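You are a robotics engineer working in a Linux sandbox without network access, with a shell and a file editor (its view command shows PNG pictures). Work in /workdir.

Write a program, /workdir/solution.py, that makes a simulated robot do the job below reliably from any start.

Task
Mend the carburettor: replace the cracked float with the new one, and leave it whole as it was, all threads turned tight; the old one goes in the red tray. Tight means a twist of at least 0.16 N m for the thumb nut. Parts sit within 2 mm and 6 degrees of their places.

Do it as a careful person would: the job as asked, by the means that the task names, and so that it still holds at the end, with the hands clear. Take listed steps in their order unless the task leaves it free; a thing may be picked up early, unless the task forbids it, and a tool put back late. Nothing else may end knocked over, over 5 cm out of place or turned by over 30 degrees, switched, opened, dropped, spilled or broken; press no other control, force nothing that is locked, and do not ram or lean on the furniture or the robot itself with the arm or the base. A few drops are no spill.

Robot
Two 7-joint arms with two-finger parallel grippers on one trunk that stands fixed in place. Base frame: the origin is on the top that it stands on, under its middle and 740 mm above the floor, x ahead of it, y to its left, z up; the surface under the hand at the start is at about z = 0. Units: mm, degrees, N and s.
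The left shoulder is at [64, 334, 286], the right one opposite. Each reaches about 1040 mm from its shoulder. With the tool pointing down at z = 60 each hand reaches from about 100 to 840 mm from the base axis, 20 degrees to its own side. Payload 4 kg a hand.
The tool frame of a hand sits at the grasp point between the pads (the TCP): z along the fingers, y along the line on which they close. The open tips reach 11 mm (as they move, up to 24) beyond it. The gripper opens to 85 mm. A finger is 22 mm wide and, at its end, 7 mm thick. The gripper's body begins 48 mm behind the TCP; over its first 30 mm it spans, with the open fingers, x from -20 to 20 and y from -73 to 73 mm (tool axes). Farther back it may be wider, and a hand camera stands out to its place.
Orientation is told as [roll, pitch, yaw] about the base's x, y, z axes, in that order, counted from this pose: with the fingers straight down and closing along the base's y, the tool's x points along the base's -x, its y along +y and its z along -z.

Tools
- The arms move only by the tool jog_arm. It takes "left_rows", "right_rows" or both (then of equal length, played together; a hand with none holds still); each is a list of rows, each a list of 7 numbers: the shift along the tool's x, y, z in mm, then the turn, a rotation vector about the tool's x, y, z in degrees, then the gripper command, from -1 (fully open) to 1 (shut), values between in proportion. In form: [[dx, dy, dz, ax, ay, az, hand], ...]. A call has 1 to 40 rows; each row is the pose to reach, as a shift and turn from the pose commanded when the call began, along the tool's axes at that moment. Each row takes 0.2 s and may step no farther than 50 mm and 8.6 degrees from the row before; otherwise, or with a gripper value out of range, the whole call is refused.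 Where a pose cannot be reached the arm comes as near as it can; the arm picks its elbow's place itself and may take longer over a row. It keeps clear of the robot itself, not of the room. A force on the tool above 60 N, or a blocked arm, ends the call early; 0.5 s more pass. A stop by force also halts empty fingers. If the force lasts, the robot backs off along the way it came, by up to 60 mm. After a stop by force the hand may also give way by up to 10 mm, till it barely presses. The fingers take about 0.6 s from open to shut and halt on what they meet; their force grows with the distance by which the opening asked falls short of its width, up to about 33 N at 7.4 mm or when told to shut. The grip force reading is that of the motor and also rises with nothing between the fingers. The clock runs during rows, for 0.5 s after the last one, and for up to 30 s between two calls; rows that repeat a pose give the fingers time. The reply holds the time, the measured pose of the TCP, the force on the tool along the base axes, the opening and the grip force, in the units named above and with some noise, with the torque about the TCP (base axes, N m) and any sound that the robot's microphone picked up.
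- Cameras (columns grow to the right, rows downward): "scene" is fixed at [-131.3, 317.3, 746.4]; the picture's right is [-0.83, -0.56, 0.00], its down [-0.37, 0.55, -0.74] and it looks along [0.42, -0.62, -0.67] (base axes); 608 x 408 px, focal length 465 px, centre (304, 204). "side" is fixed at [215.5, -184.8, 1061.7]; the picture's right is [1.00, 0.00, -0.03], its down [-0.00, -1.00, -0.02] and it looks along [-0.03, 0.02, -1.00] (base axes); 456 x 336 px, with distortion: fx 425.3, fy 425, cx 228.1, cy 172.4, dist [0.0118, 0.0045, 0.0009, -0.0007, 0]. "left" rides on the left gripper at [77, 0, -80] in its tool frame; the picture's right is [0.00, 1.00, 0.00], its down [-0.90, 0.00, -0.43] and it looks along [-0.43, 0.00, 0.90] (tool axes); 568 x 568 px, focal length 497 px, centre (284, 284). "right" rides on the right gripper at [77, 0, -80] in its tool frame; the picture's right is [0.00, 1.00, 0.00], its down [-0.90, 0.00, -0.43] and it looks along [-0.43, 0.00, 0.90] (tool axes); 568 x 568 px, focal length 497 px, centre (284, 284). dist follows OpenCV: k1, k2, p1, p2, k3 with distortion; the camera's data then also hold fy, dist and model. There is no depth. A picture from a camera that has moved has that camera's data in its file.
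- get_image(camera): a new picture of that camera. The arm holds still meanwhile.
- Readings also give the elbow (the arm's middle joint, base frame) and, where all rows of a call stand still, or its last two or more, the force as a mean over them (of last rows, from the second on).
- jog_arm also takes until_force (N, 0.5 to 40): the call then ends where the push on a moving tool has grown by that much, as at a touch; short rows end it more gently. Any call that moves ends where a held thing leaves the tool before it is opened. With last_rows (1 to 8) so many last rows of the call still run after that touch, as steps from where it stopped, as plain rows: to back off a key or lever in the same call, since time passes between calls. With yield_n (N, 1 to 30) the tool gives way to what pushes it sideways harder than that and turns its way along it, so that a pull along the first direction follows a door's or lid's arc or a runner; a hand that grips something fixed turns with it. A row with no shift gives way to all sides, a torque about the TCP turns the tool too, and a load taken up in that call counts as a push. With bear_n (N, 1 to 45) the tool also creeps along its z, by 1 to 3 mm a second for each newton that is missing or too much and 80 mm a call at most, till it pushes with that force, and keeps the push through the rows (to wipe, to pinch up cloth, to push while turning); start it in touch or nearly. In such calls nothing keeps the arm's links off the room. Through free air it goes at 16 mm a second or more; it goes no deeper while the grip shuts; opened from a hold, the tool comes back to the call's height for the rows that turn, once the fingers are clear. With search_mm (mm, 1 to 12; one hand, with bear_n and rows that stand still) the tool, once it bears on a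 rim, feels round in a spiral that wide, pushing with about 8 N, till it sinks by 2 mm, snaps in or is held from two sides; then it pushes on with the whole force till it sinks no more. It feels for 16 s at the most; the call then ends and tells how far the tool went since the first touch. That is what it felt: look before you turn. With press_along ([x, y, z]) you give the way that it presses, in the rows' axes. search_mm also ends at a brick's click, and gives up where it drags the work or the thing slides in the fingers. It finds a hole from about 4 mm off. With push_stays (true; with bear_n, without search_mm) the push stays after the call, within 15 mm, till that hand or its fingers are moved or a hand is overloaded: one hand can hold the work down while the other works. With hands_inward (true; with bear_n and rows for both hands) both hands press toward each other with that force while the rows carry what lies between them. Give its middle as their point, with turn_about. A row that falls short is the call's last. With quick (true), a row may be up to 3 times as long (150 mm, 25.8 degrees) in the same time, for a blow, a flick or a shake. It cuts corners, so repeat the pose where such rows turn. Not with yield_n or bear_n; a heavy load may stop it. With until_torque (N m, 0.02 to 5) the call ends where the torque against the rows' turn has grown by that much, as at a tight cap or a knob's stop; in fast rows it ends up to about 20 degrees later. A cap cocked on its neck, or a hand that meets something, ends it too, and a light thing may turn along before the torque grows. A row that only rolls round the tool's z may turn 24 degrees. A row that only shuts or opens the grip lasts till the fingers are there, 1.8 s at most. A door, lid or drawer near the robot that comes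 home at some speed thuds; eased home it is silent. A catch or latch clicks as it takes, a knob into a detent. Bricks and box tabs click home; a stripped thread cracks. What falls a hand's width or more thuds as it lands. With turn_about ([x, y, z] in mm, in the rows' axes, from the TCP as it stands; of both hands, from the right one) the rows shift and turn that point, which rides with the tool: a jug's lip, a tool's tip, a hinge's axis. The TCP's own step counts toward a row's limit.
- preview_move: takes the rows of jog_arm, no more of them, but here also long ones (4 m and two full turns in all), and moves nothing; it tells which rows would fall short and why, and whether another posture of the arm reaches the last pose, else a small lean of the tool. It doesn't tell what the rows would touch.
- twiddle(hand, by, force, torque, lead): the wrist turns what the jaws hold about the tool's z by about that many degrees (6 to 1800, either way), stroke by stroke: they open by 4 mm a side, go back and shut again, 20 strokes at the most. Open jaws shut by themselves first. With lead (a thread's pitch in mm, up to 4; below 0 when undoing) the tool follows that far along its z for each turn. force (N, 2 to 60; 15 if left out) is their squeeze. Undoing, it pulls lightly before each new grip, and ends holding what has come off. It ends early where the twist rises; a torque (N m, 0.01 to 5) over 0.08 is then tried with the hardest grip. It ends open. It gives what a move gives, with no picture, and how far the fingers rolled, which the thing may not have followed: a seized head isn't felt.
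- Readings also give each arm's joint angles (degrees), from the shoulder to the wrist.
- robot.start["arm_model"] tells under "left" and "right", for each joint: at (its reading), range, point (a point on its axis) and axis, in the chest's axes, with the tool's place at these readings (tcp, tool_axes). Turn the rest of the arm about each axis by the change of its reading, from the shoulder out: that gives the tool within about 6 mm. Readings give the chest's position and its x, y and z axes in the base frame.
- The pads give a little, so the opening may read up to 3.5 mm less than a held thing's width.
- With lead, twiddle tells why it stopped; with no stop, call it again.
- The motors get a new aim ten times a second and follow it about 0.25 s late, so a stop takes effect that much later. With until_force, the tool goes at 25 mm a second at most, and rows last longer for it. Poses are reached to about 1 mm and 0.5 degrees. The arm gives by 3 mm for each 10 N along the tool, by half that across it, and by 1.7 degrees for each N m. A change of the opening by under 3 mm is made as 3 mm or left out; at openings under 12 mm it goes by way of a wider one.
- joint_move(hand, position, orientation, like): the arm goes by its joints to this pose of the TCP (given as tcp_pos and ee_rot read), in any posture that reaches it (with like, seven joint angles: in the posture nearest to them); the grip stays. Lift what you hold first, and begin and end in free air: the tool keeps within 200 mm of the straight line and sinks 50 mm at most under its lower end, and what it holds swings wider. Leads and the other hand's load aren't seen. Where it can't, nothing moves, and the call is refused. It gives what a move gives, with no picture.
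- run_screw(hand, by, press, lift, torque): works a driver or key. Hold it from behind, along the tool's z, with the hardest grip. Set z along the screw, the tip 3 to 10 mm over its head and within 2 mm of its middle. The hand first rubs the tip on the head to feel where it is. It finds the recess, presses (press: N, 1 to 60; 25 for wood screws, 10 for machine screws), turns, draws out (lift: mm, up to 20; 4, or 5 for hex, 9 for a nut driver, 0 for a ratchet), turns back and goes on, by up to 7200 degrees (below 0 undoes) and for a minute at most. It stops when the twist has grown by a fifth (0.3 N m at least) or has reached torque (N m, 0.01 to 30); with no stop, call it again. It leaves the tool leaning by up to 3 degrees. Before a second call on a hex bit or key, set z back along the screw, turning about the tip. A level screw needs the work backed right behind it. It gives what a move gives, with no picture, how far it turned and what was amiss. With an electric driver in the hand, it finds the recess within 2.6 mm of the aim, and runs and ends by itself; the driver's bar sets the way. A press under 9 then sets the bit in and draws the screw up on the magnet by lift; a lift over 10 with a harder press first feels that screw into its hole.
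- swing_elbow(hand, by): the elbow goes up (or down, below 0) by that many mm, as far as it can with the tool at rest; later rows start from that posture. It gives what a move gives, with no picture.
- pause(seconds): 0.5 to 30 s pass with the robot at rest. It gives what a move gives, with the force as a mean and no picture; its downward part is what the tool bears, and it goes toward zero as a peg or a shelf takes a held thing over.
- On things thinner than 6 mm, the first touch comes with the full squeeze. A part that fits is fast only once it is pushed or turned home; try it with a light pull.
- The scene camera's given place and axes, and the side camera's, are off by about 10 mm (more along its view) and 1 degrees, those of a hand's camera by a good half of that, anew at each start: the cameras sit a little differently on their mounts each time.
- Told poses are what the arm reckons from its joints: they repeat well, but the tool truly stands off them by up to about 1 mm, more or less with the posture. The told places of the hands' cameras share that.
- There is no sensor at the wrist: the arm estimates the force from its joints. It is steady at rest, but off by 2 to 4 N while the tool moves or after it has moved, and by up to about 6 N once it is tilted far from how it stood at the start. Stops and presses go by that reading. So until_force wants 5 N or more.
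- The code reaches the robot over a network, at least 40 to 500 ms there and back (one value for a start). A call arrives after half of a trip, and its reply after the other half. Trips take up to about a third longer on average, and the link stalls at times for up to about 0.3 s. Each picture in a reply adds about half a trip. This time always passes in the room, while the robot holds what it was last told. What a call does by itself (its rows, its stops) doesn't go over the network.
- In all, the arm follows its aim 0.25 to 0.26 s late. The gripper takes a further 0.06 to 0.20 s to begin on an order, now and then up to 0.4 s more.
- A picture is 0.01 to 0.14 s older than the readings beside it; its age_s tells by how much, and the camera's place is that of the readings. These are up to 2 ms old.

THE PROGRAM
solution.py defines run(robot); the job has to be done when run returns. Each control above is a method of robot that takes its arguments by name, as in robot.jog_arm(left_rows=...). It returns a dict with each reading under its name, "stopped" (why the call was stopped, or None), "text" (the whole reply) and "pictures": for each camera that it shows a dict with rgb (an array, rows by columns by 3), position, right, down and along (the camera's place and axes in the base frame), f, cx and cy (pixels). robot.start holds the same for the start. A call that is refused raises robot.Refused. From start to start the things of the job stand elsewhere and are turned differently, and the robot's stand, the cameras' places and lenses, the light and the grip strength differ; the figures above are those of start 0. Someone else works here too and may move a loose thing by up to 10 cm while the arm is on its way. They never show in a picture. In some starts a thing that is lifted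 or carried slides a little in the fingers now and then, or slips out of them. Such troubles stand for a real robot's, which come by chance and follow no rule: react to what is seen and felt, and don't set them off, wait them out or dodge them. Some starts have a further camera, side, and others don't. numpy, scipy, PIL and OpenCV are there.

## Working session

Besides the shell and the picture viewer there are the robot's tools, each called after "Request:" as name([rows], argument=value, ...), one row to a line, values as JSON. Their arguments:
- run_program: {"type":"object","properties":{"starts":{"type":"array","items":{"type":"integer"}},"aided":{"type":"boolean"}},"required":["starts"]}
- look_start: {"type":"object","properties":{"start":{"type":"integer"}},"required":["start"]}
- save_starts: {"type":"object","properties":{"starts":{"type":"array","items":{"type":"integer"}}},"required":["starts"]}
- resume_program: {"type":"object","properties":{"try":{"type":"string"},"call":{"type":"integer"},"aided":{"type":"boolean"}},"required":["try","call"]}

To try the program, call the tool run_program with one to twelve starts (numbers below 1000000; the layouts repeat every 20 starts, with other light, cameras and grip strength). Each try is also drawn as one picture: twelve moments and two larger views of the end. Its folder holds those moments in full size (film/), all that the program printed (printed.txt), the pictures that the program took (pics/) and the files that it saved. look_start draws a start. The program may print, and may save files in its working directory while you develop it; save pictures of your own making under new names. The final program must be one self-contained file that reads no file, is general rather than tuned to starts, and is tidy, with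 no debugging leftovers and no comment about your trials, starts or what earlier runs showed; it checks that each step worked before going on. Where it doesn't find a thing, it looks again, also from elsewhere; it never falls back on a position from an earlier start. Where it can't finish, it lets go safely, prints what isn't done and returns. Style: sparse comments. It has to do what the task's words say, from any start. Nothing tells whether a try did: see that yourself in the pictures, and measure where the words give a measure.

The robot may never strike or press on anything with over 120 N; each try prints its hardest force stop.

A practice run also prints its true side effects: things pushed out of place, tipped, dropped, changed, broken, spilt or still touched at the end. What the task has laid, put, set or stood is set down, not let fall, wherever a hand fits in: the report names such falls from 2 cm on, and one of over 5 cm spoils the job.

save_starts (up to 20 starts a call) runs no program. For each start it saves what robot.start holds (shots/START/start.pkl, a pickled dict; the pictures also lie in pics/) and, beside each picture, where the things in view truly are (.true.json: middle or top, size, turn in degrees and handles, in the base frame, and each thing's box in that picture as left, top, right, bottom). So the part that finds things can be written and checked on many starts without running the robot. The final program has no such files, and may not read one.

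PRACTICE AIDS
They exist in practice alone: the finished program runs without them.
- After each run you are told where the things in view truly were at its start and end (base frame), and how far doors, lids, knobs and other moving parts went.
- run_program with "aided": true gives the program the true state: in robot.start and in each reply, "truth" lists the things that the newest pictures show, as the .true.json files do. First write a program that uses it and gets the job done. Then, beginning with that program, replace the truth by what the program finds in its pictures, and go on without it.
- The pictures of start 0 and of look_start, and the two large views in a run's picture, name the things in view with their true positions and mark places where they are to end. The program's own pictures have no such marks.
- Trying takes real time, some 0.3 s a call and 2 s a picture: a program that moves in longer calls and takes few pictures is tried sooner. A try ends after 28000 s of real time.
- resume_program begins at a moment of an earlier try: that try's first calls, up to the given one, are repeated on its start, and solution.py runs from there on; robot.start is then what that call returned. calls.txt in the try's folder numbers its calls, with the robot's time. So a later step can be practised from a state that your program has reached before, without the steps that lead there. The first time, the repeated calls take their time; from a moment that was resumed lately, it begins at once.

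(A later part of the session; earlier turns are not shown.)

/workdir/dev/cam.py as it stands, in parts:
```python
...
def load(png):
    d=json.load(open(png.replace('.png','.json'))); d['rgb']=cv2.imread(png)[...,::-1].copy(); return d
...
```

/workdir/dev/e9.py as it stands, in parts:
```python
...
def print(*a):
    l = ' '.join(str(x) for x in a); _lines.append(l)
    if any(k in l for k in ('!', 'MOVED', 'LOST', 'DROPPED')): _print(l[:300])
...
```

```bash
cd /workdir; cat dev/spy.py dev/drill2.py dev/inject.py; cat /tmp/n.sh /tmp/cv.py /tmp/show2.py; ls runs | tail -30
```

```text
import pickle as _pickle, time as _time, traceback as _tb
_lines = []; _print = print; _S = {}
np.set_printoptions(precision=1, suppress=True, linewidth=220)
def note(*a, loud=False):
    spy = _S['spy']; l = f"{len(spy.log):4d} {spy.last['t']:6.1f} " + '  ' * _S.get('depth', 0) + ' '.join(str(x) for x in a); _lines.append(l)
    if loud:
        _S['loud'] = _S.get('loud', 0) + 1
        if _S['loud'] <= 9: _print(' '.join(l.split())[:150])
def extra(o):
    known = ('left_', 'right_', 'chest', 't:', 'right joints allow', 'left joints allow', 'stops so far')
    return ' | '.join(l for l in o['text'].split('\n') if l and not l.startswith(known))
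class Spy:
    def __init__(s, robot):
        s._r = robot; s.start = robot.start; s.Refused = robot.Refused; s.log = []; s.last = robot.start; s.tag = ''; s.truth = robot.start.get('truth'); s.hook = None
    def __getattr__(s, name):
        def f(**kw):
            if s.hook: kw = s.hook(name, kw) or kw
            o = getattr(s._r, name)(**kw)
            if name not in ('get_image', 'preview_move'): s.last = o
            if o.get('truth') is not None: s.truth = o['truth']
            s.log.append(dict(n=len(s.log) + 1, call=name, kw=kw, tag=s.tag, out={k: v for k, v in o.items() if k != 'pictures'}))
            x = extra(o)
            if name != 'get_image' and x and 'as much as was asked' not in x: note('!', name, x[:400], loud=(name != 'twiddle' or 'rose to the torque' not in x) and ('thud' not in x or not _S.get('armed')))
            return o
        return f
_TN = {'first nut': 'thumb nut', 'second nut': 'thumb nut', 'cover': 'float chamber cover'}
def _true(part, near=None):
    c = [t for t in _S['spy'].truth or [] if t['name'] == _TN.get(part.name, part.name) and 'centre' in t]
    near = part.top if near is None else near
    if not c or near is None: return ''
    t = min(c, key=lambda t: apart(t['centre'], near)); return f"true {t['centre']} yaw {t['yaw']} tilt {t['tilt']}"
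def _tilt(axes): return np.degrees(np.arccos(np.clip(axes[2, 2], -1, 1)))
def _fmt(x):
    if isinstance(x, Part): return x.name
    if isinstance(x, Kind): return 'kind'
    if isinstance(x, View): return 'view'
    if isinstance(x, Pose): return f'P{x.p} h{x.heading:.0f} l{np.linalg.norm(x.lean):.0f} p{x.pitch:.0f}'
    if isinstance(x, Fit): return f'F{x.top} t{_tilt(x.axes):.0f} s{x.support:.2f}'
    if isinstance(x, Match): return f'M{x.place} y{x.yaw:.0f} s{x.score:.2f}'
    if isinstance(x, float): return f'{x:.1f}'
    if isinstance(x, list): return f'[{len(x)}]'
    if callable(x): return x.__name__
    return str(x)
_fits = []
_refine = View.refine
def _spy_refine(s, kind, top, axes, freedoms):
    f = _refine(s, kind, top, axes, freedoms); _fits.append(f)
    _S['refs'].append(dict(n=len(_S['spy'].log), kind=[k for k in ('NUT', 'COVER', 'RING', 'NEW_FLOAT', 'OLD_FLOAT') if globals()[k] is kind][0], tag=_S['spy'].tag, top=f.top, axes=f.axes, support=f.support, dof=len(freedoms)))
    return f
View.refine = _spy_refine
_recognise = View.recognise
def _spy_recognise(s, kind, foot):
    f = _recognise(s, kind, foot); note('. recognise', foot, _fmt(f)); return f
View.recognise = _spy_recognise
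def _wrap(cls, name, enter=False):
    g = getattr(cls, name)
    def f(s, *a, **kw):
        spy = _S['spy']; args = ' '.join(_fmt(x) for x in a); old = spy.tag
        if cls is Job: spy.tag = old + '/' + name; _S['job'] = s
        if enter: note('>', name, args); _S['depth'] = _S.get('depth', 0) + 1
        k = len(_fits)
        try: r = g(s, *a, **kw)
        except Exception as e:
            if enter: _S['depth'] -= 1
            note('x', name, args, repr(e), loud=False)
            if not isinstance(e, (Trouble, Slipped)) and not _S.get('tb'): _S['tb'] = 1; _print(_tb.format_exc()[-1200:])
            raise
        finally: spy.tag = old
        if enter: _S['depth'] -= 1
        arm = s if cls is Arm else s.arm; more = ''
        if name in ('measure', 'gauge'): more = f"top {a[0].top} yaw {bearing(a[0].axes[:, 0]):.1f} s{max(x.support for x in _fits[k:]):.2f} {_true(a[0])}"
        if name == 'find': more = f"top {a[0].top} tilt {_tilt(a[0].axes):.0f} line {a[0].line} {_true(a[0])}"
        if name == 'in_hand':
            exp = arm.p + arm.axes @ a[0].hold[0]; fr, fl = _fits[-2:]
            more = f"free {(fr.top - exp) @ arm.axes} pitch {turn_of(fr.axes @ (arm.axes @ a[0].hold[1]).T) @ arm.axes[:, 1]:.1f} s{fr.support:.2f} flat {(fl.top - exp) @ arm.axes} s{fl.support:.2f} off {a[0].hold[0]} {_true(a[0], exp)}"
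        if name == 'see_tray': more = f"{_fmt(s.room.tray)} true {[(t['centre'], t['yaw']) for t in spy.truth or [] if t['name'] == 'red tray' and 'centre' in t][:1]}"
        if name == 'chart':
            more = f"mount {s.mount} carb {s.carb} shift {s.scene_shift} leaflet {_fmt(s.room.leaflet)} bare {len(s.room.bare)} {arm.side} tray {_fmt(s.room.tray)} new {s.new.top}"
            _S['cal'] = dict(mount=s.mount, table=s.table, shift=s.scene_shift, side=arm.side, bare=s.room.bare, leaflet=tuple(s.room.leaflet or ()), carb=tuple(a[0]))
        if cls is Arm or name == 'travel': more = f"at {arm.p} err {arm.p - arm.pose.p} tw {arm.twist(arm.pose):.0f} w {arm.width} F {arm.read('wrist_force')} g {arm.read('finger_force')} J {np.round(arm.read('joint angles')).astype(int)}"
        bad = r is False and name in ('measure', 'gauge', 'take', 'shut', 'see_tray', 'set_down', 'calibrate', 'start_thread', 'leave_seated', 'in_tray') or name == 'in_hand' and r is None
        note('<' if enter else '.', name, args, '->', _fmt(r), more, loud=bad and not _S.get('armed') or name in ('find', 'dislodge') and not _S.get('armed'))
        return r
    setattr(cls, name, f)
Job._chart = Job.chart
for _n in ('feel', 'settle', 'shut', 'straighten'): _wrap(Arm, _n)
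for _n in ('travel', 'measure', 'gauge', 'in_hand', 'see_tray', 'start_thread', 'leave_seated', 'in_tray', 'set_down', 'chart'): _wrap(Job, _n)
for _n in ('survey', 'find_carburettor', 'calibrate', 'bring', 'take', 'find', 'dislodge', 'find_tray', 'lay_aside', 'lay_in_tray', 'fit', 'tighten', 'withdraw'): _wrap(Job, _n, True)
_run = run
def _hook(spy): return None
def run(robot):
    spy = _S['spy'] = Spy(robot); _S['refs'] = []; spy.hook = _hook(spy); t0 = _time.process_time()
    try: _run(spy)
    except Exception: _print(_tb.format_exc()[-1500:])
    finally:
        _print('calls', len(spy.log), 't', spy.last['t'], 'cpu', round(_time.process_time() - t0))
        _pickle.dump(dict(start={k: v for k, v in spy.start.items() if k != 'pictures'}, log=spy.log, refs=_S['refs'], cal=_S.get('cal')), open('log.pkl', 'wb')); open('notes.txt', 'w').write('\n'.join(_lines) + '\n')
_P, _MAXD = 0.07, 14
def _hook(spy):
    rng = np.random.default_rng(int(abs(spy.start['pictures']['scene']['position'][0]) * 100)); done = _S['done'] = []
    def hook(name, kw):
        job = _S.get('job')
        if not (name == 'jog_arm' and job and job.arm and job.arm.load and _S.get('armed') and len(done) < _MAXD): return None
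        if job.arm.load is not COVER or 'set_down' in spy.tag: return None
        key = job.arm.side + '_rows'; rows = kw[key]
        if len(rows) < 4 or _S.get('bring_drops', 0) >= 1: return None
        p = _P * (0.4 if 'until_force' in kw else 1)
        if rng.random() > 1 - (1 - p) ** len(rows): return None
        k = int(rng.integers(1, len(rows) - 1)); rows = [list(r) for r in rows[:k + 2]]
        for r in rows[k:]: r[6] = max(-1.0, 1 - (job.arm.width + 9) / 42.5)
        done.append(_S['part'].name); _S['bring_drops'] = _S.get('bring_drops', 0) + 1
        o = spy._r.jog_arm(**{key: (rows + [rows[-1]] * 2)[-40:]}); note('INJECT drop', _S['part'].name, o[job.arm.side + '_tcp_pos'], spy.tag)
        spy.log.append(dict(n=len(spy.log) + 1, call='jog_arm', kw={}, tag='inject', out={k: v for k, v in o.items() if k != 'pictures'}))
        return {key: [[0, 0, 0, 0, 0, 0, 1.0]]}
    return hook
def _steps(job):
    lost = set(); res = _S['res'] = []
    def do(part, put):
        if part in lost: return
        if put == job.fit and lost & {job.old, job.new, job.ring, job.cover}: put = job.lay_aside
        _S['part'], _S['bring_drops'] = part, 0; n = len(_S['spy'].log)
        try: job.bring(part, put); ok = True
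        except Trouble as e:
            ok = False; lost.add(part); note('FAILED', part.name, e, loud=True); job.withdraw(); job.held = None
        if _S['bring_drops'] or not ok: res.append(f"{part.name.split()[-1] if 'float' not in part.name else part.name[:3]}@{n}{'+' if ok else '-'}{len(_S['spy'].log) - n}")
    def arm(): _S['armed'] = True
    yield 'survey', job.survey
    for nut in job.nuts: yield 'nut', partial(do, nut, job.lay_aside)
    yield 'arm', arm
    for k in range(4):
        for put in (job.lay_aside, job.fit): yield 'cover', partial(do, job.cover, put)
    yield 'sum', lambda: _print(' '.join(res))
Job.steps = _steps
_Q, _MAX = {'first nut': .2, 'second nut': .2, 'cover': .35, 'baffle ring': .25, 'cracked float': .3, 'new float': .3}, 4
def _hook(spy):
    rng = np.random.default_rng(int(abs(spy.start['pictures']['scene']['position'][0]) * 100)); done = []
    def hook(name, kw):
        job = _S.get('job')
        if not (name == 'jog_arm' and job and job.held and job.arm.load and spy.tag.endswith('/travel') and len(done) < _MAX): return None
        key = job.arm.side + '_rows'; rows = kw[key]
        if len(rows) < 5 or rng.random() > _Q[job.held.name] * (0.4 if job.held.name in done else 1): return None
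        k = int(rng.integers(2, len(rows) - 1)); rows = [list(r) for r in rows[:k + 2]]
        for r in rows[k:]: r[6] = max(-1.0, 1 - (job.arm.width + 9) / 42.5)
        done.append(job.held.name); o = spy._r.jog_arm(**{key: (rows + [rows[-1]] * 2)[-40:]}); note('INJECT drop', job.held.name, o[job.arm.side + '_tcp_pos'], loud=True)
        return {key: [[0, 0, 0, 0, 0, 0, 1.0]]}
    return hook
#!/bin/bash
# n.sh run from to [width]
awk -v a=$2 -v b=$3 '$1>=a && $1<=b' /workdir/runs/$1/notes.txt | grep -v "\. settle\|stops so far: [0-9]*$" | sed -E 's/^ *([0-9]+) +[0-9.]+ +/\1 /; s/ err \[[^]]*\]//; s/ g [0-9.]+ J/ J/; s/right hand out of reach, approached as far as the arm can: //; s/ +/ /g; s/\[ /[/g' | cut -c1-${4:-170}
import pickle, sys
d=pickle.load(open(f'/workdir/runs/{sys.argv[1]}/log.pkl','rb')); side=d['cal']['side']
for e in d['log'][int(sys.argv[2]):int(sys.argv[3])]:
    o=e['out']
    if e['call']!='jog_arm' or 'find' in e['tag'] and len(sys.argv)<5: continue
    c=[(t.get('centre'),t.get('yaw'),t.get('tilt')) for t in o.get('truth') or [] if 'cover' in t['name'] and 'centre' in t]
    print(e['n'],e['tag'][-18:],[round(x) for x in o[side+'_tcp_pos']],[round(x) for x in o[side+'_ee_rot']],o[side+'_width'],[round(x) for x in o[side+'_wrist_force']],c)
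exec(open('/workdir/dev/lib.py').read())
ims=[]
for a in sys.argv[1:]:
    p,n=a.split(':'); R=Run('runs/'+p); n=min((k for k in R.file if k>=int(n))); print(a,n); im=cv2.resize(cv2.imread(R.file[n]),(380,380)); cv2.putText(im,a.split('start')[1],(5,15),0,.5,(0,255,255)); ims.append(im)
while len(ims)%4: ims.append(0*ims[0])
cv2.imwrite('/tmp/x.png',np.vstack([np.hstack(ims[i:i+4]) for i in range(0,len(ims),4)]))
030_start108
030_start109
031_start82
032_start72
033_start78
034_start78
035_start110
035_start111
035_start114
035_start115
035_start126
036_start112
036_start113
036_start116
036_start117
036_start118
036_start119
036_start130
036_start131
036_start134
036_start135
037_start113
038_start140
038_start141
038_start142
038_start143
038_start144
038_start146
038_start149
038_start151
```

```bash
cd /workdir; for s in 141 142 143 146 149; do echo "=== $s"; ls runs/038_start$s; cat runs/038_start$s/printed.txt | tail -12 | cut -c1-200; grep -n "INJECT\|> bring\|< find\|thud\|x " runs/038_start$s/notes.txt | sed -E 's/ +/ /g' | cut -c1-190; done
```

```text
=== 141
calls.txt
film
film.png
log.pkl
notes.txt
pics
printed.txt
solution.py
    try: r = g(s, *a, **kw)
             ~^^^^^^^^^^^^^
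  File "solution.py", line 1449, in leave_seated
    part.stand(part.seat.p, part.seat_yaw)
    ~~~~~~~~~~^^^^^^^^^^^^^^^^^^^^^^^^^^^^
  File "solution.py", line 834, in stand
    self.top, self.axes = top, spin(UP * yaw)
                                    ~~~^~~~~
TypeError: unsupported operand type(s) for *: 'float' and 'NoneType'

Stopped: unsupported operand type(s) for *: 'float' and 'NoneType'. Not done: cover; cover; cover; cover; cover; cover; cover; sum
calls 406 t 1079.7 cpu 287
7: 12 26.9 < find_carburettor -> (Match(place=array([ 321.9, -149.1, 0. ]), yaw=94.22222222222223, score=2.702777777777778), [<<run_path>.View object at 0x7fec837c6990>, <<run_path>.View obj
17: 30 57.1 > bring first nut f
58: 117 238.2 > bring second nut f
99: 200 408.2 > bring cover f
110: 213 427.6 INJECT drop cover [366.7, -179.1, 194.1] /bring/lay_aside/travel
111: 215 432.1 x travel P[ 440. -255. 83.6] h11 l0 p0 Slipped('the part has left the fingers')
112: 215 432.1 x lay_aside cover Slipped('the part has left the fingers')
119: 225 462.0 < find cover -> None top [ 563.4 -346.2 27.8] tilt 90 line -90.77988862242533 true [562.0, -330.0, 28.0] yaw 179.0 tilt 90
126: 231 498.5 < find cover -> None top [ 561.8 -346.2 26.5] tilt 90 line -91.42411306515314 true [562.0, -330.0, 28.0] yaw 179.0 tilt 90
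136: 247 557.5 < find cover -> None top [ 562.6 -346.2 27.8] tilt 90 line -90.99173121498839 true [562.0, -330.0, 28.0] yaw 179.0 tilt 90
147: 262 622.2 < find cover -> None top [ 561.3 -334. 28. ] tilt 90 line 105.95130733365316 true [566.0, -353.0, 28.0] yaw -164.0 tilt 90
158: 278 686.0 < find cover -> None top [ 562. -333.2 28. ] tilt 90 line 105.27631513634432 true [566.0, -353.0, 28.0] yaw -164.0 tilt 90
169: 294 756.9 < find cover -> None top [ 579.7 -388.7 27.8] tilt 90 line -68.24578666334543 true [573.0, -374.0, 28.0] yaw -159.0 tilt 90
180: 310 819.5 < find cover -> None top [ 578.8 -387.8 27.8] tilt 90 line -69.34130062338849 true [572.0, -374.0, 28.0] yaw -159.0 tilt 90
193: 328 904.0 < find cover -> None top [ 574.5 -414.9 27.8] tilt 90 line -81.18691166438123 true [571.0, -401.0, 28.0] yaw -170.0 tilt 90
207: 344 962.7 < find cover -> None top [388.6 27.9 36. ] tilt 0 line 79.44889084138133 true [387.0, 28.0, 20.0] yaw -101.0 tilt 0
210: 344 962.7 > bring cover f
220: 358 984.4 ! jog_arm heard: thud | stopped in row 7 (right hand): the held thing left the tool; the commanded pose is now the measured one
221: 358 984.4 x travel P[ 320.9 -150. 187.5] h90 l0 p0 Slipped('the part has left the fingers')
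222: 358 984.4 x fit cover Slipped('the part has left the fingers')
227: 365 994.6 < find cover -> None top [416.7 11.6 4. ] tilt 180 line -94.27734434503276 true [416.0, 12.0, 20.0] yaw -94.0 tilt 180
231: 368 1011.1 < find baffle ring -> None top [ 325.8 -151.5 118.4] tilt 31 line -26.496433076079455 true [322.0, -151.0, 113.0] yaw -91.0 tilt 33
232: 368 1011.1 > bring baffle ring f
237: 373 1016.6 < find baffle ring -> None top [ 325.7 -151.4 118.4] tilt 31 line -26.888866653946092 true [322.0, -151.0, 113.0] yaw -91.0 tilt 33
251: 386 1051.1 < find baffle ring -> None top [ 469.9 -216.9 9. ] tilt 0 line None true [469.0, -217.0, 5.0] yaw 50.0 tilt 0
256: 389 1053.8 < find baffle ring -> None top [ 470. -217.1 9. ] tilt 0 line None true [469.0, -217.0, 5.0] yaw 50.0 tilt 0
272: 405 1077.7 x leave_seated baffle ring TypeError("unsupported operand type(s) for *: 'float' and 'NoneType'")
273: 405 1077.7 x fit baffle ring TypeError("unsupported operand type(s) for *: 'float' and 'NoneType'")
274: 405 1077.7 x bring baffle ring f TypeError("unsupported operand type(s) for *: 'float' and 'NoneType'")
275: 405 1077.7 x bring cover f TypeError("unsupported operand type(s) for *: 'float' and 'NoneType'")
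=== 142
calls.txt
film
film.png
log.pkl
notes.txt
pics
printed.txt
solution.py
    try: r = g(s, *a, **kw)
             ~^^^^^^^^^^^^^
  File "solution.py", line 1449, in leave_seated
    part.stand(part.seat.p, part.seat_yaw)
    ~~~~~~~~~~^^^^^^^^^^^^^^^^^^^^^^^^^^^^
  File "solution.py", line 834, in stand
    self.top, self.axes = top, spin(UP * yaw)
                                    ~~~^~~~~
TypeError: unsupported operand type(s) for *: 'float' and 'NoneType'

Stopped: unsupported operand type(s) for *: 'float' and 'NoneType'. Not done: cover; cover; cover; cover; cover; sum
calls 485 t 1181.2 cpu 265
7: 12 28.3 < find_carburettor -> (Match(place=array([ 323.6, -103. , 0. ]), yaw=84.33333333333333, score=1.9916666666666665), [<<run_path>.View object at 0x7faafe8b2990>, <<run_path>.View ob
17: 30 59.6 > bring first nut f
57: 115 237.4 > bring second nut f
97: 201 410.5 > bring cover f
108: 212 427.7 INJECT drop cover [319.7, -100.5, 193.2] /bring/lay_aside/travel
109: 214 431.2 x travel P[170. -60. 82.8] h68 l0 p0 Slipped('the part has left the fingers')
110: 214 431.2 x lay_aside cover Slipped('the part has left the fingers')
121: 230 492.1 < find cover -> None top [ 319.2 -100.3 120. ] tilt 0 line 89.47363063493526 true [320.0, -100.0, 104.0] yaw -90.0 tilt 0
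138: 247 533.2 > bring cover f
148: 259 547.7 INJECT drop cover [219.3, -64.4, 188.0] /bring/fit/travel
149: 261 552.0 x travel P[ 320. -100.3 187.5] h90 l0 p0 Slipped('the part has left the fingers')
150: 261 552.0 x fit cover Slipped('the part has left the fingers')
155: 268 562.0 < find cover -> None top [147.2 -41.2 4. ] tilt 180 line -85.19583458430701 true [148.0, -40.0, 20.0] yaw -85.0 tilt 180
159: 271 569.1 < find baffle ring -> None top [ 319.8 -100.2 114. ] tilt 0 line None true [320.0, -100.0, 110.0] yaw -90.0 tilt 0
164: 274 574.2 < find cover -> None top [147.2 -41.2 4. ] tilt 180 line -85.21987837366858 true [148.0, -40.0, 20.0] yaw -85.0 tilt 180
173: 282 590.9 x travel P[170. -60. 83.3] h68 l0 p0 Slipped('the part has left the fingers')
174: 282 590.9 x lay_aside cover Slipped('the part has left the fingers')
175: 282 590.9 x fit cover Slipped('the part has left the fingers')
180: 289 601.9 < find cover -> None top [146.7 -41.6 4. ] tilt 180 line -84.36209581513268 true [147.0, -41.0, 20.0] yaw -84.0 tilt 180
184: 292 609.4 < find baffle ring -> None top [ 320. -100.2 114. ] tilt 0 line None true [320.0, -100.0, 110.0] yaw -90.0 tilt 0
189: 295 614.5 < find cover -> None top [146.9 -41.9 4. ] tilt 180 line -84.43898830030135 true [147.0, -41.0, 20.0] yaw -84.0 tilt 180
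204: 307 653.5 < find cover -> None top [169.4 -59.5 4.3] tilt 180 line -112.02301711438257 true [170.0, -59.0, 20.0] yaw -112.0 tilt 180
210: 310 658.5 < find cover -> None top [169.4 -59.5 4.3] tilt 180 line -112.00384619100949 true [170.0, -59.0, 20.0] yaw -112.0 tilt 180
229: 329 746.7 < find cover -> None top [489.4 117.4 37.9] tilt 1 line 168.98724075308564 true [490.0, 117.0, 20.0] yaw -11.0 tilt 0
249: 355 800.3 > bring cover f
260: 366 815.6 INJECT drop cover [270.6, -77.5, 194.1] /bring/lay_aside/travel
261: 368 819.1 x travel P[170. -60. 82.9] h68 l0 p0 Slipped('the part has left the fingers')
262: 368 819.1 x lay_aside cover Slipped('the part has left the fingers')
271: 382 876.9 < find cover -> None top [ 197.2 -153.4 27.9] tilt 90 line 65.64069084361596 true [191.0, -169.0, 28.0] yaw -24.0 tilt 90
278: 388 919.4 < find cover -> None top [ 197.4 -153.3 27.9] tilt 90 line 65.01902065149883 true [191.0, -169.0, 28.0] yaw -24.0 tilt 90
286: 399 973.7 < find cover -> None top [ 190.2 -151.6 27.9] tilt 90 line 65.53728368128657 true [187.0, -168.0, 28.0] yaw -24.0 tilt 90
299: 413 1028.4 < find cover -> None top [170.5 -25.1 36. ] tilt 0 line 150.74619838263783 true [171.0, -24.0, 20.0] yaw 151.0 tilt 0
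302: 413 1028.4 > bring cover f
312: 426 1050.5 INJECT drop cover [318.8, -101.1, 187.8] /bring/fit/travel
313: 428 1059.3 x travel P[ 320. -100.3 187.5] h90 l0 p0 Slipped('the part has left the fingers')
314: 428 1059.3 x fit cover Slipped('the part has left the fingers')
321: 438 1091.6 < find cover -> None top [ 126. -260.7 27.7] tilt 90 line -34.097701370398894 true [111.0, -255.0, 28.0] yaw -123.0 tilt 90
325: 441 1110.7 < find baffle ring -> None top [ 319.2 -101.6 118. ] tilt 20 line -126.02755607361692 true [319.0, -101.0, 112.0] yaw -94.0 tilt 20
326: 441 1110.7 > bring baffle ring f
331: 446 1116.3 < find baffle ring -> None top [ 319.3 -101.5 118.1] tilt 20 line -125.8485381230878 true [319.0, -101.0, 112.0] yaw -94.0 tilt 20
345: 462 1148.5 < find baffle ring -> None top [200.8 -76.5 9. ] tilt 0 line None true [201.0, -76.0, 5.0] yaw 2.0 tilt 0
350: 465 1151.4 < find baffle ring -> None top [200.8 -76.5 9. ] tilt 0 line None true [201.0, -76.0, 5.0] yaw 2.0 tilt 0
366: 484 1179.3 x leave_seated baffle ring TypeError("unsupported operand type(s) for *: 'float' and 'NoneType'")
367: 484 1179.3 x fit baffle ring TypeError("unsupported operand type(s) for *: 'float' and 'NoneType'")
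368: 484 1179.3 x bring baffle ring f TypeError("unsupported operand type(s) for *: 'float' and 'NoneType'")
369: 484 1179.3 x bring cover f TypeError("unsupported operand type(s) for *: 'float' and 'NoneType'")
=== 143
calls.txt
film
film.png
log.pkl
notes.txt
pics
printed.txt
solution.py
    try: r = g(s, *a, **kw)
             ~^^^^^^^^^^^^^
  File "solution.py", line 1449, in leave_seated
    part.stand(part.seat.p, part.seat_yaw)
    ~~~~~~~~~~^^^^^^^^^^^^^^^^^^^^^^^^^^^^
  File "solution.py", line 834, in stand
    self.top, self.axes = top, spin(UP * yaw)
                                    ~~~^~~~~
TypeError: unsupported operand type(s) for *: 'float' and 'NoneType'

Stopped: unsupported operand type(s) for *: 'float' and 'NoneType'. Not done: cover; cover; cover; sum
calls 809 t 1778.8 cpu 261
7: 12 27.8 < find_carburettor -> (Match(place=array([273.3, -98. , 0. ]), yaw=90.11111111111111, score=2.755555555555555), [<<run_path>.View object at 0x7f633d936990>, <<run_path>.View objec
17: 31 63.7 > bring first nut f
58: 120 256.9 > bring second nut f
99: 203 436.1 > bring cover f
107: 213 452.4 INJECT drop cover [269.9, -99.3, 133.5] /bring/take
127: 236 490.4 > bring cover f
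137: 249 507.4 INJECT drop cover [324.7, -155.8, 187.7] /bring/fit/travel
138: 251 512.8 x travel P[270.4 -99.1 187.5] h90 l0 p0 Slipped('the part has left the fingers')
139: 251 512.8 x fit cover Slipped('the part has left the fingers')
146: 261 541.4 < find cover -> None top [ 377.3 -213.5 4. ] tilt 180 line -61.84089680105985 true [377.0, -214.0, 20.0] yaw -62.0 tilt 180
150: 264 548.5 < find baffle ring -> None top [270.6 -99. 114. ] tilt 0 line None true [270.0, -100.0, 110.0] yaw -90.0 tilt 0
155: 267 553.3 < find cover -> None top [ 377.4 -213.5 4. ] tilt 180 line -61.83898029497456 true [377.0, -214.0, 20.0] yaw -62.0 tilt 180
161: 275 576.8 < find cover -> None top [ 377. -213.5 4. ] tilt 180 line -61.789420758291776 true [377.0, -214.0, 20.0] yaw -62.0 tilt 180
168: 289 612.0 < find cover -> None top [ 377.3 -213.3 4. ] tilt 180 line -61.75265849717268 true [377.0, -214.0, 20.0] yaw -62.0 tilt 180
179: 308 655.6 < find cover -> None top [ 404.7 -225.9 4. ] tilt 180 line -65.71735601804319 true [404.0, -227.0, 20.0] yaw -66.0 tilt 180
198: 332 707.5 < find cover -> None top [ 381.5 -361. 35.9] tilt 0 line 130.04808672998504 true [383.0, -363.0, 20.0] yaw 130.0 tilt 180
225: 370 772.3 < find cover -> None top [ 369.7 -226.7 4. ] tilt 180 line -160.75610353343643 true [370.0, -228.0, 20.0] yaw -161.0 tilt 180
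231: 373 778.1 < find cover -> None top [ 369.8 -226.7 4. ] tilt 180 line -160.67146676593296 true [370.0, -228.0, 20.0] yaw -161.0 tilt 180
249: 397 824.6 < find cover -> None top [ 380.7 -345.2 35.7] tilt 0 line 133.08729573798925 true [382.0, -347.0, 20.0] yaw 133.0 tilt 180
276: 438 892.6 < find cover -> None top [ 371.2 -225.5 4. ] tilt 180 line -160.9562715938774 true [371.0, -227.0, 20.0] yaw -161.0 tilt 180
282: 441 898.4 < find cover -> None top [ 370.9 -225.8 4. ] tilt 180 line -160.97489115582988 true [371.0, -227.0, 20.0] yaw -161.0 tilt 180
300: 464 943.6 < find cover -> None top [ 382.8 -346.7 3.6] tilt 180 line -46.80913235858446 true [382.0, -348.0, 20.0] yaw 133.0 tilt 180
306: 467 949.3 < find cover -> None top [ 382.7 -346.7 3.6] tilt 180 line -46.76430889224022 true [382.0, -348.0, 20.0] yaw 133.0 tilt 180
328: 501 1033.3 < find cover -> None top [ 423. -428.5 36. ] tilt 0 line 107.81261883875406 true [422.0, -429.0, 20.0] yaw 108.0 tilt 0
360: 554 1107.4 > bring cover f
372: 569 1128.6 INJECT drop cover [359.7, -227.9, 145.0] /bring/lay_aside/travel
373: 571 1135.2 x travel P[ 365. -225. 82.9] h19 l0 p0 Slipped('the part has left the fingers')
374: 571 1135.2 x lay_aside cover Slipped('the part has left the fingers')
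379: 578 1146.9 < find cover -> None top [ 420.5 -325.1 36. ] tilt 0 line 115.40243410376904 true [420.0, -326.0, 20.0] yaw -64.0 tilt 0
395: 595 1178.4 > bring cover f
405: 608 1195.2 INJECT drop cover [301.0, -121.6, 187.7] /bring/fit/travel
406: 610 1201.0 x travel P[270.4 -99.1 187.5] h90 l0 p0 Slipped('the part has left the fingers')
407: 610 1201.0 x fit cover Slipped('the part has left the fingers')
420: 630 1306.3 < find cover -> None top [ 436.4 -221.2 12.7] tilt 150 line -67.6399245803488 true [428.0, -224.0, 27.0] yaw 113.0 tilt 150
424: 633 1324.6 < find baffle ring -> None top [270.3 -99.1 114. ] tilt 0 line None true [270.0, -100.0, 110.0] yaw -90.0 tilt 0
431: 639 1354.0 < find cover -> None top [ 436. -221.1 12.2] tilt 150 line -67.75250367940959 true [428.0, -224.0, 27.0] yaw 113.0 tilt 150
437: 651 1394.5 < find cover -> None top [ 433.8 -220.9 2.7] tilt 180 line -65.67972238207679 true [433.0, -222.0, 20.0] yaw 114.0 tilt 180
455: 674 1463.5 < find cover -> None top [ 427.4 -372.9 36. ] tilt 0 line 93.14270147532844 true [427.0, -374.0, 20.0] yaw 93.0 tilt 0
475: 699 1507.2 > bring cover f
483: 708 1519.5 INJECT drop cover [270.2, -99.1, 173.7] /bring/take
484: 710 1524.8 x feel 173.5 18 Slipped('the part has left the fingers')
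485: 710 1524.8 x take cover Slipped('the part has left the fingers')
490: 717 1535.8 < find cover -> None top [270.2 -98.3 120. ] tilt 0 line 89.82446414815902 true [270.0, -99.0, 104.0] yaw -90.0 tilt 0
507: 734 1567.8 > bring cover f
517: 743 1580.0 INJECT drop cover [270.5, -99.1, 188.5] /bring/fit/travel
518: 745 1586.8 x travel P[270.4 -99.1 187.5] h90 l0 p0 Slipped('the part has left the fingers')
519: 745 1586.8 x fit cover Slipped('the part has left the fingers')
532: 765 1678.0 < find cover -> None top [469.1 -96.9 28. ] tilt 90 line 14.103518128986103 true [453.0, -101.0, 28.0] yaw -76.0 tilt 90
536: 768 1701.0 < find baffle ring -> None top [268.6 -98.4 118.5] tilt 22 line -179.8681057540908 true [269.0, -100.0, 112.0] yaw -89.0 tilt 22
537: 768 1701.0 > bring baffle ring f
542: 773 1707.3 < find baffle ring -> None top [268.6 -98.4 118.7] tilt 22 line -179.62561734057064 true [269.0, -100.0, 112.0] yaw -89.0 tilt 22
556: 786 1745.8 < find baffle ring -> None top [ 394.8 -221.8 9. ] tilt 0 line None true [394.0, -223.0, 5.0] yaw -163.0 tilt 0
561: 789 1749.0 < find baffle ring -> None top [ 394.8 -222.1 9. ] tilt 0 line None true [394.0, -223.0, 5.0] yaw -163.0 tilt 0
577: 808 1776.9 x leave_seated baffle ring TypeError("unsupported operand type(s) for *: 'float' and 'NoneType'")
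578: 808 1776.9 x fit baffle ring TypeError("unsupported operand type(s) for *: 'float' and 'NoneType'")
579: 808 1776.9 x bring baffle ring f TypeError("unsupported operand type(s) for *: 'float' and 'NoneType'")
580: 808 1776.9 x bring cover f TypeError("unsupported operand type(s) for *: 'float' and 'NoneType'")
=== 146
calls.txt
film
film.png
log.pkl
notes.txt
pics
printed.txt
solution.py
    try: r = g(s, *a, **kw)
             ~^^^^^^^^^^^^^
  File "solution.py", line 1449, in leave_seated
    part.stand(part.seat.p, part.seat_yaw)
    ~~~~~~~~~~^^^^^^^^^^^^^^^^^^^^^^^^^^^^
  File "solution.py", line 834, in stand
    self.top, self.axes = top, spin(UP * yaw)
                                    ~~~^~~~~
TypeError: unsupported operand type(s) for *: 'float' and 'NoneType'

Stopped: unsupported operand type(s) for *: 'float' and 'NoneType'. Not done: cover; cover; cover; cover; cover; sum
calls 461 t 1108.8 cpu 107
7: 12 27.6 < find_carburettor -> (Match(place=array([260.2, -20.3, 0. ]), yaw=134.22222222222223, score=2.8555555555555556), [<<run_path>.View object at 0x7f6aa7886990>, <<run_path>.View obj
17: 31 71.3 > bring first nut f
58: 117 275.4 > bring second nut f
93: 194 459.2 ! jog_arm heard: thud | stopped in row 19 (right hand): the held thing left the tool; the commanded pose is now the measured one
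94: 194 459.2 x travel P[215. 90. 71.5] h70 l0 p0 Slipped('the part has left the fingers')
95: 194 459.2 x lay_aside second nut Slipped('the part has left the fingers')
100: 201 473.2 < find second nut -> None top [216.4 85. 14. ] tilt 0 line None true [217.0, 85.0, 7.0] yaw 15.0 tilt 0
116: 217 498.0 > bring cover f
127: 228 520.2 INJECT drop cover [294.6, -26.1, 193.6] /bring/lay_aside/travel
128: 230 524.5 x travel P[440. -90. 82.9] h32 l0 p0 Slipped('the part has left the fingers')
129: 230 524.5 x lay_aside cover Slipped('the part has left the fingers')
134: 237 537.3 < find cover -> None top [348.7 69. 4. ] tilt 180 line -158.58202285144773 true [349.0, 69.0, 20.0] yaw 21.0 tilt 180
139: 240 543.4 < find cover -> None top [349. 69. 4.] tilt 180 line -158.64111072103339 true [349.0, 69.0, 20.0] yaw 21.0 tilt 180
151: 250 572.8 > bring cover f
156: 253 580.1 < find cover -> None top [454.7 -74.8 3.7] tilt 180 line -57.243428335330634 true [455.0, -75.0, 20.0] yaw 122.0 tilt 180
164: 257 597.9 INJECT drop cover [445.6, -61.1, 101.4] /bring/fit/lay_aside/travel
165: 259 606.0 x travel P[447. -62.6 101. ] h123 l55 p-55 Slipped('the part has left the fingers')
166: 259 606.0 x lay_aside cover Slipped('the part has left the fingers')
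167: 259 606.0 x fit cover Slipped('the part has left the fingers')
172: 266 618.5 < find cover -> None top [388.8 -75.6 4. ] tilt 180 line -137.9851666729282 true [389.0, -75.0, 20.0] yaw -138.0 tilt 180
176: 269 626.9 < find baffle ring -> None top [261.3 -20.9 114. ] tilt 0 line None true [262.0, -21.0, 110.0] yaw -44.0 tilt 0
181: 272 632.7 < find cover -> None top [388.8 -75.4 4. ] tilt 180 line -138.04889604283335 true [389.0, -75.0, 20.0] yaw -138.0 tilt 180
198: 291 681.2 < find cover -> None top [454.3 -74.8 3.8] tilt 180 line -57.14827063601214 true [455.0, -75.0, 20.0] yaw -57.0 tilt 180
206: 297 699.1 < find cover -> None top [453.8 -74.6 3.8] tilt 180 line -57.12833632986971 true [455.0, -75.0, 20.0] yaw -57.0 tilt 180
224: 320 773.8 < find cover -> None top [469. -25.4 36. ] tilt 0 line 111.69414068213028 true [469.0, -25.0, 20.0] yaw -69.0 tilt 0
244: 344 817.8 > bring cover f
255: 355 836.6 INJECT drop cover [440.7, -89.4, 165.2] /bring/lay_aside/travel
256: 357 844.3 x travel P[440. -90. 82.8] h32 l0 p0 Slipped('the part has left the fingers')
257: 357 844.3 x lay_aside cover Slipped('the part has left the fingers')
262: 364 855.1 < find cover -> None top [444.1 -90. 36. ] tilt 0 line 33.1413144800482 true [444.0, -90.0, 20.0] yaw -147.0 tilt 0
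278: 380 885.2 > bring cover f
288: 389 899.3 INJECT drop cover [260.8, -20.7, 187.3] /bring/fit/travel
289: 391 907.0 x travel P[261.5 -20.7 187.5] h136 l0 p0 Slipped('the part has left the fingers')
290: 391 907.0 x fit cover Slipped('the part has left the fingers')
300: 407 976.3 < find cover -> None top [289.8 149.6 27.8] tilt 90 line 129.28336673560324 true [304.0, 134.0, 28.0] yaw 38.0 tilt 90
311: 422 1023.6 < find baffle ring -> None top [437.3 116.1 9. ] tilt 0 line None true [438.0, 116.0, 5.0] yaw -64.0 tilt 0
312: 422 1023.6 > bring baffle ring f
330: 440 1068.7 < find baffle ring -> None top [378.4 75.6 9. ] tilt 0 line None true [379.0, 75.0, 5.0] yaw 13.0 tilt 0
346: 460 1106.6 x leave_seated baffle ring TypeError("unsupported operand type(s) for *: 'float' and 'NoneType'")
347: 460 1106.6 x fit baffle ring TypeError("unsupported operand type(s) for *: 'float' and 'NoneType'")
348: 460 1106.6 x bring baffle ring f TypeError("unsupported operand type(s) for *: 'float' and 'NoneType'")
349: 460 1106.6 x bring cover f TypeError("unsupported operand type(s) for *: 'float' and 'NoneType'")
=== 149
calls.txt
film
film.png
log.pkl
notes.txt
pics
printed.txt
solution.py
cover@208+44 cover@252+122 cover@392+48 cover@440+43 cover@483+147 cover@630+43 cover@673+78
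The float is replaced and both nuts are tight.
calls 752 t 1746.1 cpu 212
7: 12 28.1 < find_carburettor -> (Match(place=array([451.2, 21.7, 0. ]), yaw=-4.333333333333334, score=2.7916666666666665), [<<run_path>.View object at 0x7f734c332990>, <<run_path>.View obje
21: 42 93.9 > bring first nut f
61: 126 292.0 > bring second nut f
101: 208 483.4 > bring cover f
112: 223 509.8 INJECT drop cover [290.3, 14.8, 194.2] /bring/lay_aside/travel
113: 225 516.2 x travel P[290. 15. 83.6] h56 l0 p0 Slipped('the part has left the fingers')
114: 225 516.2 x lay_aside cover Slipped('the part has left the fingers')
119: 232 526.5 < find cover -> None top [296.3 9.4 36. ] tilt 0 line 67.23301811757909 true [296.0, 9.0, 20.0] yaw 67.0 tilt 0
135: 252 561.1 > bring cover f
145: 265 580.3 INJECT drop cover [353.8, 24.3, 187.8] /bring/fit/travel
146: 267 585.7 x travel P[450.4 20.5 187.5] h-0 l0 p0 Slipped('the part has left the fingers')
147: 267 585.7 x fit cover Slipped('the part has left the fingers')
152: 274 596.5 < find cover -> None top [376.2 26. 45.6] tilt 12 line -140.29245781913474 true [378.0, 24.0, 27.0] yaw 39.0 tilt 11
156: 277 614.3 < find baffle ring -> None top [450.3 20.8 114. ] tilt 0 line None true [450.0, 20.0, 110.0] yaw 0.0 tilt 0
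161: 280 619.2 < find cover -> None top [376.3 25.9 45.5] tilt 12 line -140.25064942952605 true [378.0, 24.0, 27.0] yaw 39.0 tilt 11
171: 296 684.4 < find cover -> None top [376.6 26.3 47. ] tilt 12 line -140.23128128032386 true [377.0, 24.0, 26.0] yaw 39.0 tilt 11
180: 308 734.1 < find cover -> None top [376. 25.9 45.2] tilt 12 line 39.63213966816451 true [377.0, 24.0, 26.0] yaw 39.0 tilt 11
189: 321 781.9 < find cover -> None top [375.6 25.9 45.2] tilt 12 line 39.71937539280101 true [377.0, 24.0, 26.0] yaw 40.0 tilt 10
198: 333 825.6 < find cover -> None top [371.9 32.2 44.3] tilt 10 line -152.06247985713426 true [373.0, 31.0, 26.0] yaw 28.0 tilt 9
213: 348 887.8 < find cover -> None top [319. -57.9 36. ] tilt 0 line 136.6592630832369 true [318.0, -58.0, 20.0] yaw -43.0 tilt 0
218: 351 893.7 < find cover -> None top [318.7 -57.8 36. ] tilt 0 line 136.67439162378088 true [318.0, -58.0, 20.0] yaw -43.0 tilt 0
238: 374 936.6 > bring cover f
255: 392 969.5 > bring cover f
265: 401 983.4 INJECT drop cover [290.8, 14.6, 127.9] /bring/fit/travel
266: 403 986.8 x travel P[450.4 20.5 187.5] h-0 l0 p0 Slipped('the part has left the fingers')
267: 403 986.8 x fit cover Slipped('the part has left the fingers')
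272: 410 997.7 < find cover -> None top [289.7 14.2 36. ] tilt 0 line 60.77109131314408 true [289.0, 14.0, 20.0] yaw 61.0 tilt 0
276: 413 1005.1 < find baffle ring -> None top [450.7 20.7 114. ] tilt 0 line None true [450.0, 20.0, 110.0] yaw 0.0 tilt 0
295: 440 1049.3 > bring cover f
303: 449 1062.9 INJECT drop cover [450.0, 20.4, 150.2] /bring/take
304: 451 1067.3 x feel 173.5 18 Slipped('the part has left the fingers')
305: 451 1067.3 x take cover Slipped('the part has left the fingers')
312: 462 1099.8 < find cover -> None top [450.4 21. 120. ] tilt 0 line 2.028058713207749 true [450.0, 20.0, 104.0] yaw 1.0 tilt 0
329: 483 1151.8 > bring cover f
339: 492 1165.7 INJECT drop cover [328.7, 19.3, 187.1] /bring/fit/travel
340: 494 1170.7 x travel P[450.4 20.5 187.5] h-0 l0 p0 Slipped('the part has left the fingers')
341: 494 1170.7 x fit cover Slipped('the part has left the fingers')
346: 501 1182.5 < find cover -> None top [361.8 -71.6 36. ] tilt 0 line 0.9882581205908897 true [363.0, -71.0, 20.0] yaw 1.0 tilt 180
350: 504 1189.4 < find baffle ring -> None top [450.7 20.7 114. ] tilt 0 line None true [450.0, 20.0, 110.0] yaw 0.0 tilt 0
392: 568 1296.1 < find cover -> None top [291.8 15.9 4. ] tilt 180 line -123.43039416703738 true [291.0, 16.0, 20.0] yaw -124.0 tilt 180
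398: 571 1302.0 < find cover -> None top [291.7 15.8 4. ] tilt 180 line -123.41195790693854 true [291.0, 16.0, 20.0] yaw -124.0 tilt 180
413: 587 1341.1 < find cover -> None top [320.6 -59.8 4. ] tilt 180 line -43.97112774002158 true [320.0, -60.0, 20.0] yaw 136.0 tilt 180
419: 590 1346.7 < find cover -> None top [320.5 -59.2 4. ] tilt 180 line -43.953479349152474 true [320.0, -60.0, 20.0] yaw 136.0 tilt 180
436: 606 1412.6 < find cover -> None top [331.6 -97. 35.6] tilt 1 line -51.44606892629106 true [331.0, -97.0, 20.0] yaw 128.0 tilt 0
456: 630 1471.8 > bring cover f
467: 644 1494.4 INJECT drop cover [290.3, 14.4, 193.1] /bring/lay_aside/travel
468: 646 1500.7 x travel P[290. 15. 83.1] h56 l0 p0 Slipped('the part has left the fingers')
469: 646 1500.7 x lay_aside cover Slipped('the part has left the fingers')
474: 653 1511.7 < find cover -> None top [277.8 36.1 36. ] tilt 0 line 45.2601732299961 true [277.0, 36.0, 20.0] yaw 45.0 tilt 0
490: 673 1547.1 > bring cover f
500: 682 1560.9 INJECT drop cover [436.3, 21.1, 186.9] /bring/fit/travel
501: 684 1567.7 x travel P[450.4 20.5 187.5] h-0 l0 p0 Slipped('the part has left the fingers')
502: 684 1567.7 x fit cover Slipped('the part has left the fingers')
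507: 691 1580.2 < find cover -> None top [296.5 56.7 4. ] tilt 180 line -49.89827976432343 true [296.0, 56.0, 20.0] yaw 130.0 tilt 180
511: 694 1587.8 < find baffle ring -> None top [450.8 21. 114. ] tilt 0 line None true [450.0, 20.0, 110.0] yaw 4.0 tilt 0
516: 697 1593.3 < find cover -> None top [296.3 56.6 4. ] tilt 180 line -49.93996345613848 true [296.0, 56.0, 20.0] yaw 130.0 tilt 180
531: 710 1632.5 < find cover -> None top [321.2 -60.1 4.4] tilt 180 line -43.72471164849345 true [320.0, -60.0, 20.0] yaw -44.0 tilt 180
537: 713 1638.5 < find cover -> None top [321. -60.2 4.4] tilt 180 line -43.7160194573903 true [320.0, -60.0, 20.0] yaw -44.0 tilt 180
555: 732 1706.9 < find cover -> None top [ 355.7 -114.1 36. ] tilt 0 line 163.0865969032837 true [355.0, -115.0, 20.0] yaw -17.0 tilt 0
```

```bash
cd /workdir; cat > /tmp/lf.py <<'E'
import pickle, sys, numpy as np
for r in sys.argv[1:]:
    d=pickle.load(open(f'/workdir/runs/{r}/log.pkl','rb')); side=d['cal']['side']; last=None
    print(r, 'model', d['cal']['leaflet'])
    for e in d['log']:
        o=e['out']
        c=[t for t in o.get('truth') or [] if 'leaflet' in t['name'] or 'sheet' in t['name'] or 'manual' in t['name']]
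        if not c: continue
        p=c[0].get('centre') or c[0].get('top')
        if p is None: continue
        if last is None or np.linalg.norm(np.subtract(p,last))>2:
            print(e['n'],e['tag'][-40:],p,c[0].get('yaw'), o.get(side+'_tcp_pos'), o.get(side+'_ee_rot')); last=p
E
python /tmp/lf.py 038_start143 038_start146 038_start141; /tmp/n.sh 038_start143 308 372 200
```

```text
038_start143 model (array([-166.15555556, -276.80793651,    0.        ]), -0.3333333333333346, 0.15851851851851856)
1 /survey/find_carburettor [511.0, -204.0, 133.0] -90.0 [402.8, -480.7, 311.4] [0.1, 0.0, 0.0]
268 /bring/take/travel [524.0, -201.0, 133.0] -87.0 [384.8, -228.5, 77.9] [-0.4, 68.1, -62.4]
279 /bring/take [528.0, -200.0, 133.0] -87.0 [383.5, -227.2, 70.8] [-1.2, -53.3, 118.1]
281 /bring/take [531.0, -200.0, 133.0] -86.0 [384.0, -227.9, 55.1] [-1.8, -52.2, 118.4]
282 /bring/take [533.0, -199.0, 133.0] -86.0 [383.0, -227.4, 51.9] [-1.5, -53.0, 118.4]
283 /bring/take [536.0, -199.0, 133.0] -86.0 [384.1, -228.3, 42.0] [-2.0, -51.8, 117.9]
570 inject [538.0, -198.0, 133.0] -85.0 [359.7, -227.9, 145.0] [2.5, 1.1, -162.9]
609 inject [541.0, -198.0, 133.0] -85.0 [301.0, -121.6, 187.7] [0.1, 0.2, -107.7]
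640 /bring/take/travel [562.0, -194.0, 133.0] -83.0 [432.7, -238.0, 77.6] [1.3, 68.0, -66.6]
642 /bring/take [566.0, -193.0, 133.0] -82.0 [433.1, -238.3, 76.5] [1.3, 67.6, -66.7]
643 /bring/take [569.0, -192.0, 133.0] -82.0 [432.7, -239.0, 67.1] [0.8, 67.9, -67.2]
644 /bring/take [573.0, -191.0, 133.0] -81.0 [433.5, -238.3, 57.7] [0.8, 68.1, -67.0]
645 /bring/take [575.0, -190.0, 133.0] -81.0 [433.3, -238.9, 55.0] [1.2, 67.6, -66.8]
646 /bring/take [578.0, -189.0, 133.0] -81.0 [433.3, -238.6, 50.0] [1.0, 68.0, -67.0]
654 /bring/take [580.0, -188.0, 133.0] -81.0 [439.6, -234.0, 48.5] [-0.3, -54.8, 114.7]
655 /bring/take [583.0, -187.0, 133.0] -80.0 [439.6, -234.3, 44.5] [-1.1, -54.4, 115.4]
744 inject [587.0, -187.0, 133.0] -81.0 [270.5, -99.1, 188.5] [-0.2, -0.1, -90.4]
038_start146 model (array([460.35585586, 110.71088668,   0.        ]), 244.33333333333334, 0.6752592592592592)
1 /survey/find_carburettor [505.0, 194.0, 133.0] -26.0 [339.3, -162.2, 407.9] [0.0, 0.0, 0.0]
229 inject [508.0, 197.0, 133.0] -27.0 [294.6, -26.1, 193.6] [0.0, 0.1, -63.6]
390 inject [514.0, 205.0, 133.0] -29.0 [260.8, -20.7, 187.3] [0.1, 0.0, -44.3]
038_start141 model (array([ 557.4447619 , -221.10634921,    0.        ]), 196.33333333333334, 0.8536296296296296)
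4 /survey/find_carburettor/travel [650.0, -196.0, 133.0] -74.0 [313.1, -144.8, 309.2] [-0.1, 0.2, 116.1]
337 /bring/lay_aside/travel [655.0, -191.0, 133.0] -73.0 [384.1, 39.2, 71.8] [0.1, -55.0, -43.0]
308 . recognise [391.4 -231.9 0. ] F[404.7 -225.9 4. ] t180 s0.86
308 < find cover -> None top [404.7 -225.9 4. ] tilt 180 line -65.71735601804319 true [404.0, -227.0, 20.0] yaw -66.0 tilt 180
308 < dislodge cover True -> None 
313 . travel P[404.7 -225.9 83. ] h-66 l0 p0 -> True at [404.1 -226.5 82.3] tw -83 w 85.0 F [1.2 -1.6 1.4] J [21 27 3 122 3 29 -88]
315 . feel 38.0 10 -> True at [405.9 -227.6 38.7] tw -83 w 85.4 F [0.1 -1.7 4.4] J [21 33 3 124 3 21 -88]
318 . shut kind -> True at [405. -225.5 37.8] tw -83 w 56.2 F [1.1 -1.9 1.7] J [21 33 3 124 2 21 -88]
318 < take cover -> True 
318 > fit cover
318 > lay_aside cover
321 . travel P[380. -360. 82.6] h130 l0 p0 -> True at [380.4 -360.1 83.1] tw 135 w 56.2 F [0. -0.1 -0.2] J [-42 34 -52 128 51 39 80]
323 . feel 31.6 6 -> False at [381.9 -361.8 37.8] tw 135 w 55.8 F [0.9 -1.3 -0.7] J [-35 40 -43 130 63 32 70]
325 . set_down cover P[380. -360. 37.6] h130 l0 p0 0.0 -> True 
325 < lay_aside cover -> True 
325 > find cover
330 . travel P[476.4 -397.6 310.2] h-21 l0 p0 -> True at [476.9 -398.2 310.1] tw -11 w 85.0 F [1. -1.6 -2. ] J [-38 18 -41 89 14 75 -27]
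332 . recognise [382.5 -362.2 -0.1] F[381.5 -361. 35.9] t0 s0.85
332 < find cover -> None top [381.5 -361. 35.9] tilt 0 line 130.04808672998504 true [383.0, -363.0, 20.0] yaw 130.0 tilt 180
332 < fit cover -> False 
332 > take cover
334 . travel P[381.5 -361. 82.9] h-50 l0 p0 -> True at [381.6 -361.4 82.7] tw -44 w 85.0 F [1.7 -0.5 1.2] J [-25 26 -27 129 30 28 -78]
336 . measure cover 14 -> True top [382.4 -360.5 35.9] yaw 129.8 s0.44 true [383.0, -363.0, 20.0] yaw 130.0 tilt 180
338 . feel 37.9 10 -> True at [384. -362.3 37.7] tw -45 w 85.0 F [0. -1.2 0.6] J [-17 33 -17 131 37 19 -85]
340 . measure cover 4 -> True top [381.2 -360.1 35.9] yaw 130.0 s0.47 true [383.0, -363.0, 20.0] yaw 130.0 tilt 180
346 . shut kind -> True at [381.2 -359.9 37.9] tw -45 w 55.8 F [0.8 0.9 -0.1] J [-16 32 -17 132 37 18 -85]
346 < take cover -> True 
346 > fit cover
350 . travel P[270.4 -99.1 187.5] h90 l0 p0 -> True at [270.1 -99.4 187.5] tw 42 w 55.8 F [1. 0.1 -0.1] J [-5 28 -76 119 36 60 -2]
352 . in_hand cover -> None free [6.9 0.3 -9. ] pitch -0.3 s0.50 flat [4.7 2.4 -8.8] s0.37 off [0.3 0. 1.8] true [271.0, -97.0, 170.0] yaw -90.0 tilt 174
353 . feel 187.5 18 -> True at [270.1 -99.4 187.5] tw 42 w 55.8 F [0.8 0.1 0. ] J [-5 28 -76 119 36 60 -2]
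353 > lay_aside cover
358 . travel P[365. -225. 82.8] h19 l0 p0 -> True at [365.1 -225. 82.6] tw 0 w 55.8 F [0.1 -0.8 -1.4] J [-11 31 -43 127 44 36 -48]
360 . feel 31.8 6 -> False at [366.8 -226.5 38.2] tw 0 w 55.8 F [1.4 -1.3 2.5] J [-3 36 -33 130 53 28 -57]
362 . set_down cover P[365. -225. 37.8] h19 l0 p0 0.0 -> True 
364 . measure cover 14 -> True top [368.2 -228. 36. ] yaw -160.4 s0.46 true [370.0, -228.0, 20.0] yaw -161.0 tilt 180
364 < lay_aside cover -> True 
364 > find cover
368 . travel P[413.1 -138.2 310.3] h63 l0 p0 -> True at [412.9 -138. 310. ] tw 35 w 85.0 F [0. -0.3 1.2] J [-16 26 -70 90 28 82 4]
370 . recognise [368.2 -228. 0. ] F[369.7 -226.7 4. ] t180 s0.85
370 < find cover -> None top [369.7 -226.7 4. ] tilt 180 line -160.75610353343643 true [370.0, -228.0, 20.0] yaw -161.0 tilt 180
370 < fit cover -> False 
370 > take cover
370 > find cover
371 . travel P[414.4 -136.8 310.3] h63 l0 p0 -> True at [413.9 -136.7 310.2] tw 35 w 85.0 F [0.2 -0.8 0. ] J [-15 27 -70 90 28 82 5]
```

```bash
cd /workdir; python /tmp/show2.py 038_start143:329 038_start143:332 038_start143:397 038_start143:464 038_start149:498 038_start149:501 038_start149:232 038_start149:571
```

```text
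038_start143:329 332
038_start143:332 332
038_start143:397 397
038_start143:464 464
038_start149:498 498
038_start149:501 501
038_start149:232 232
038_start149:571 571
```

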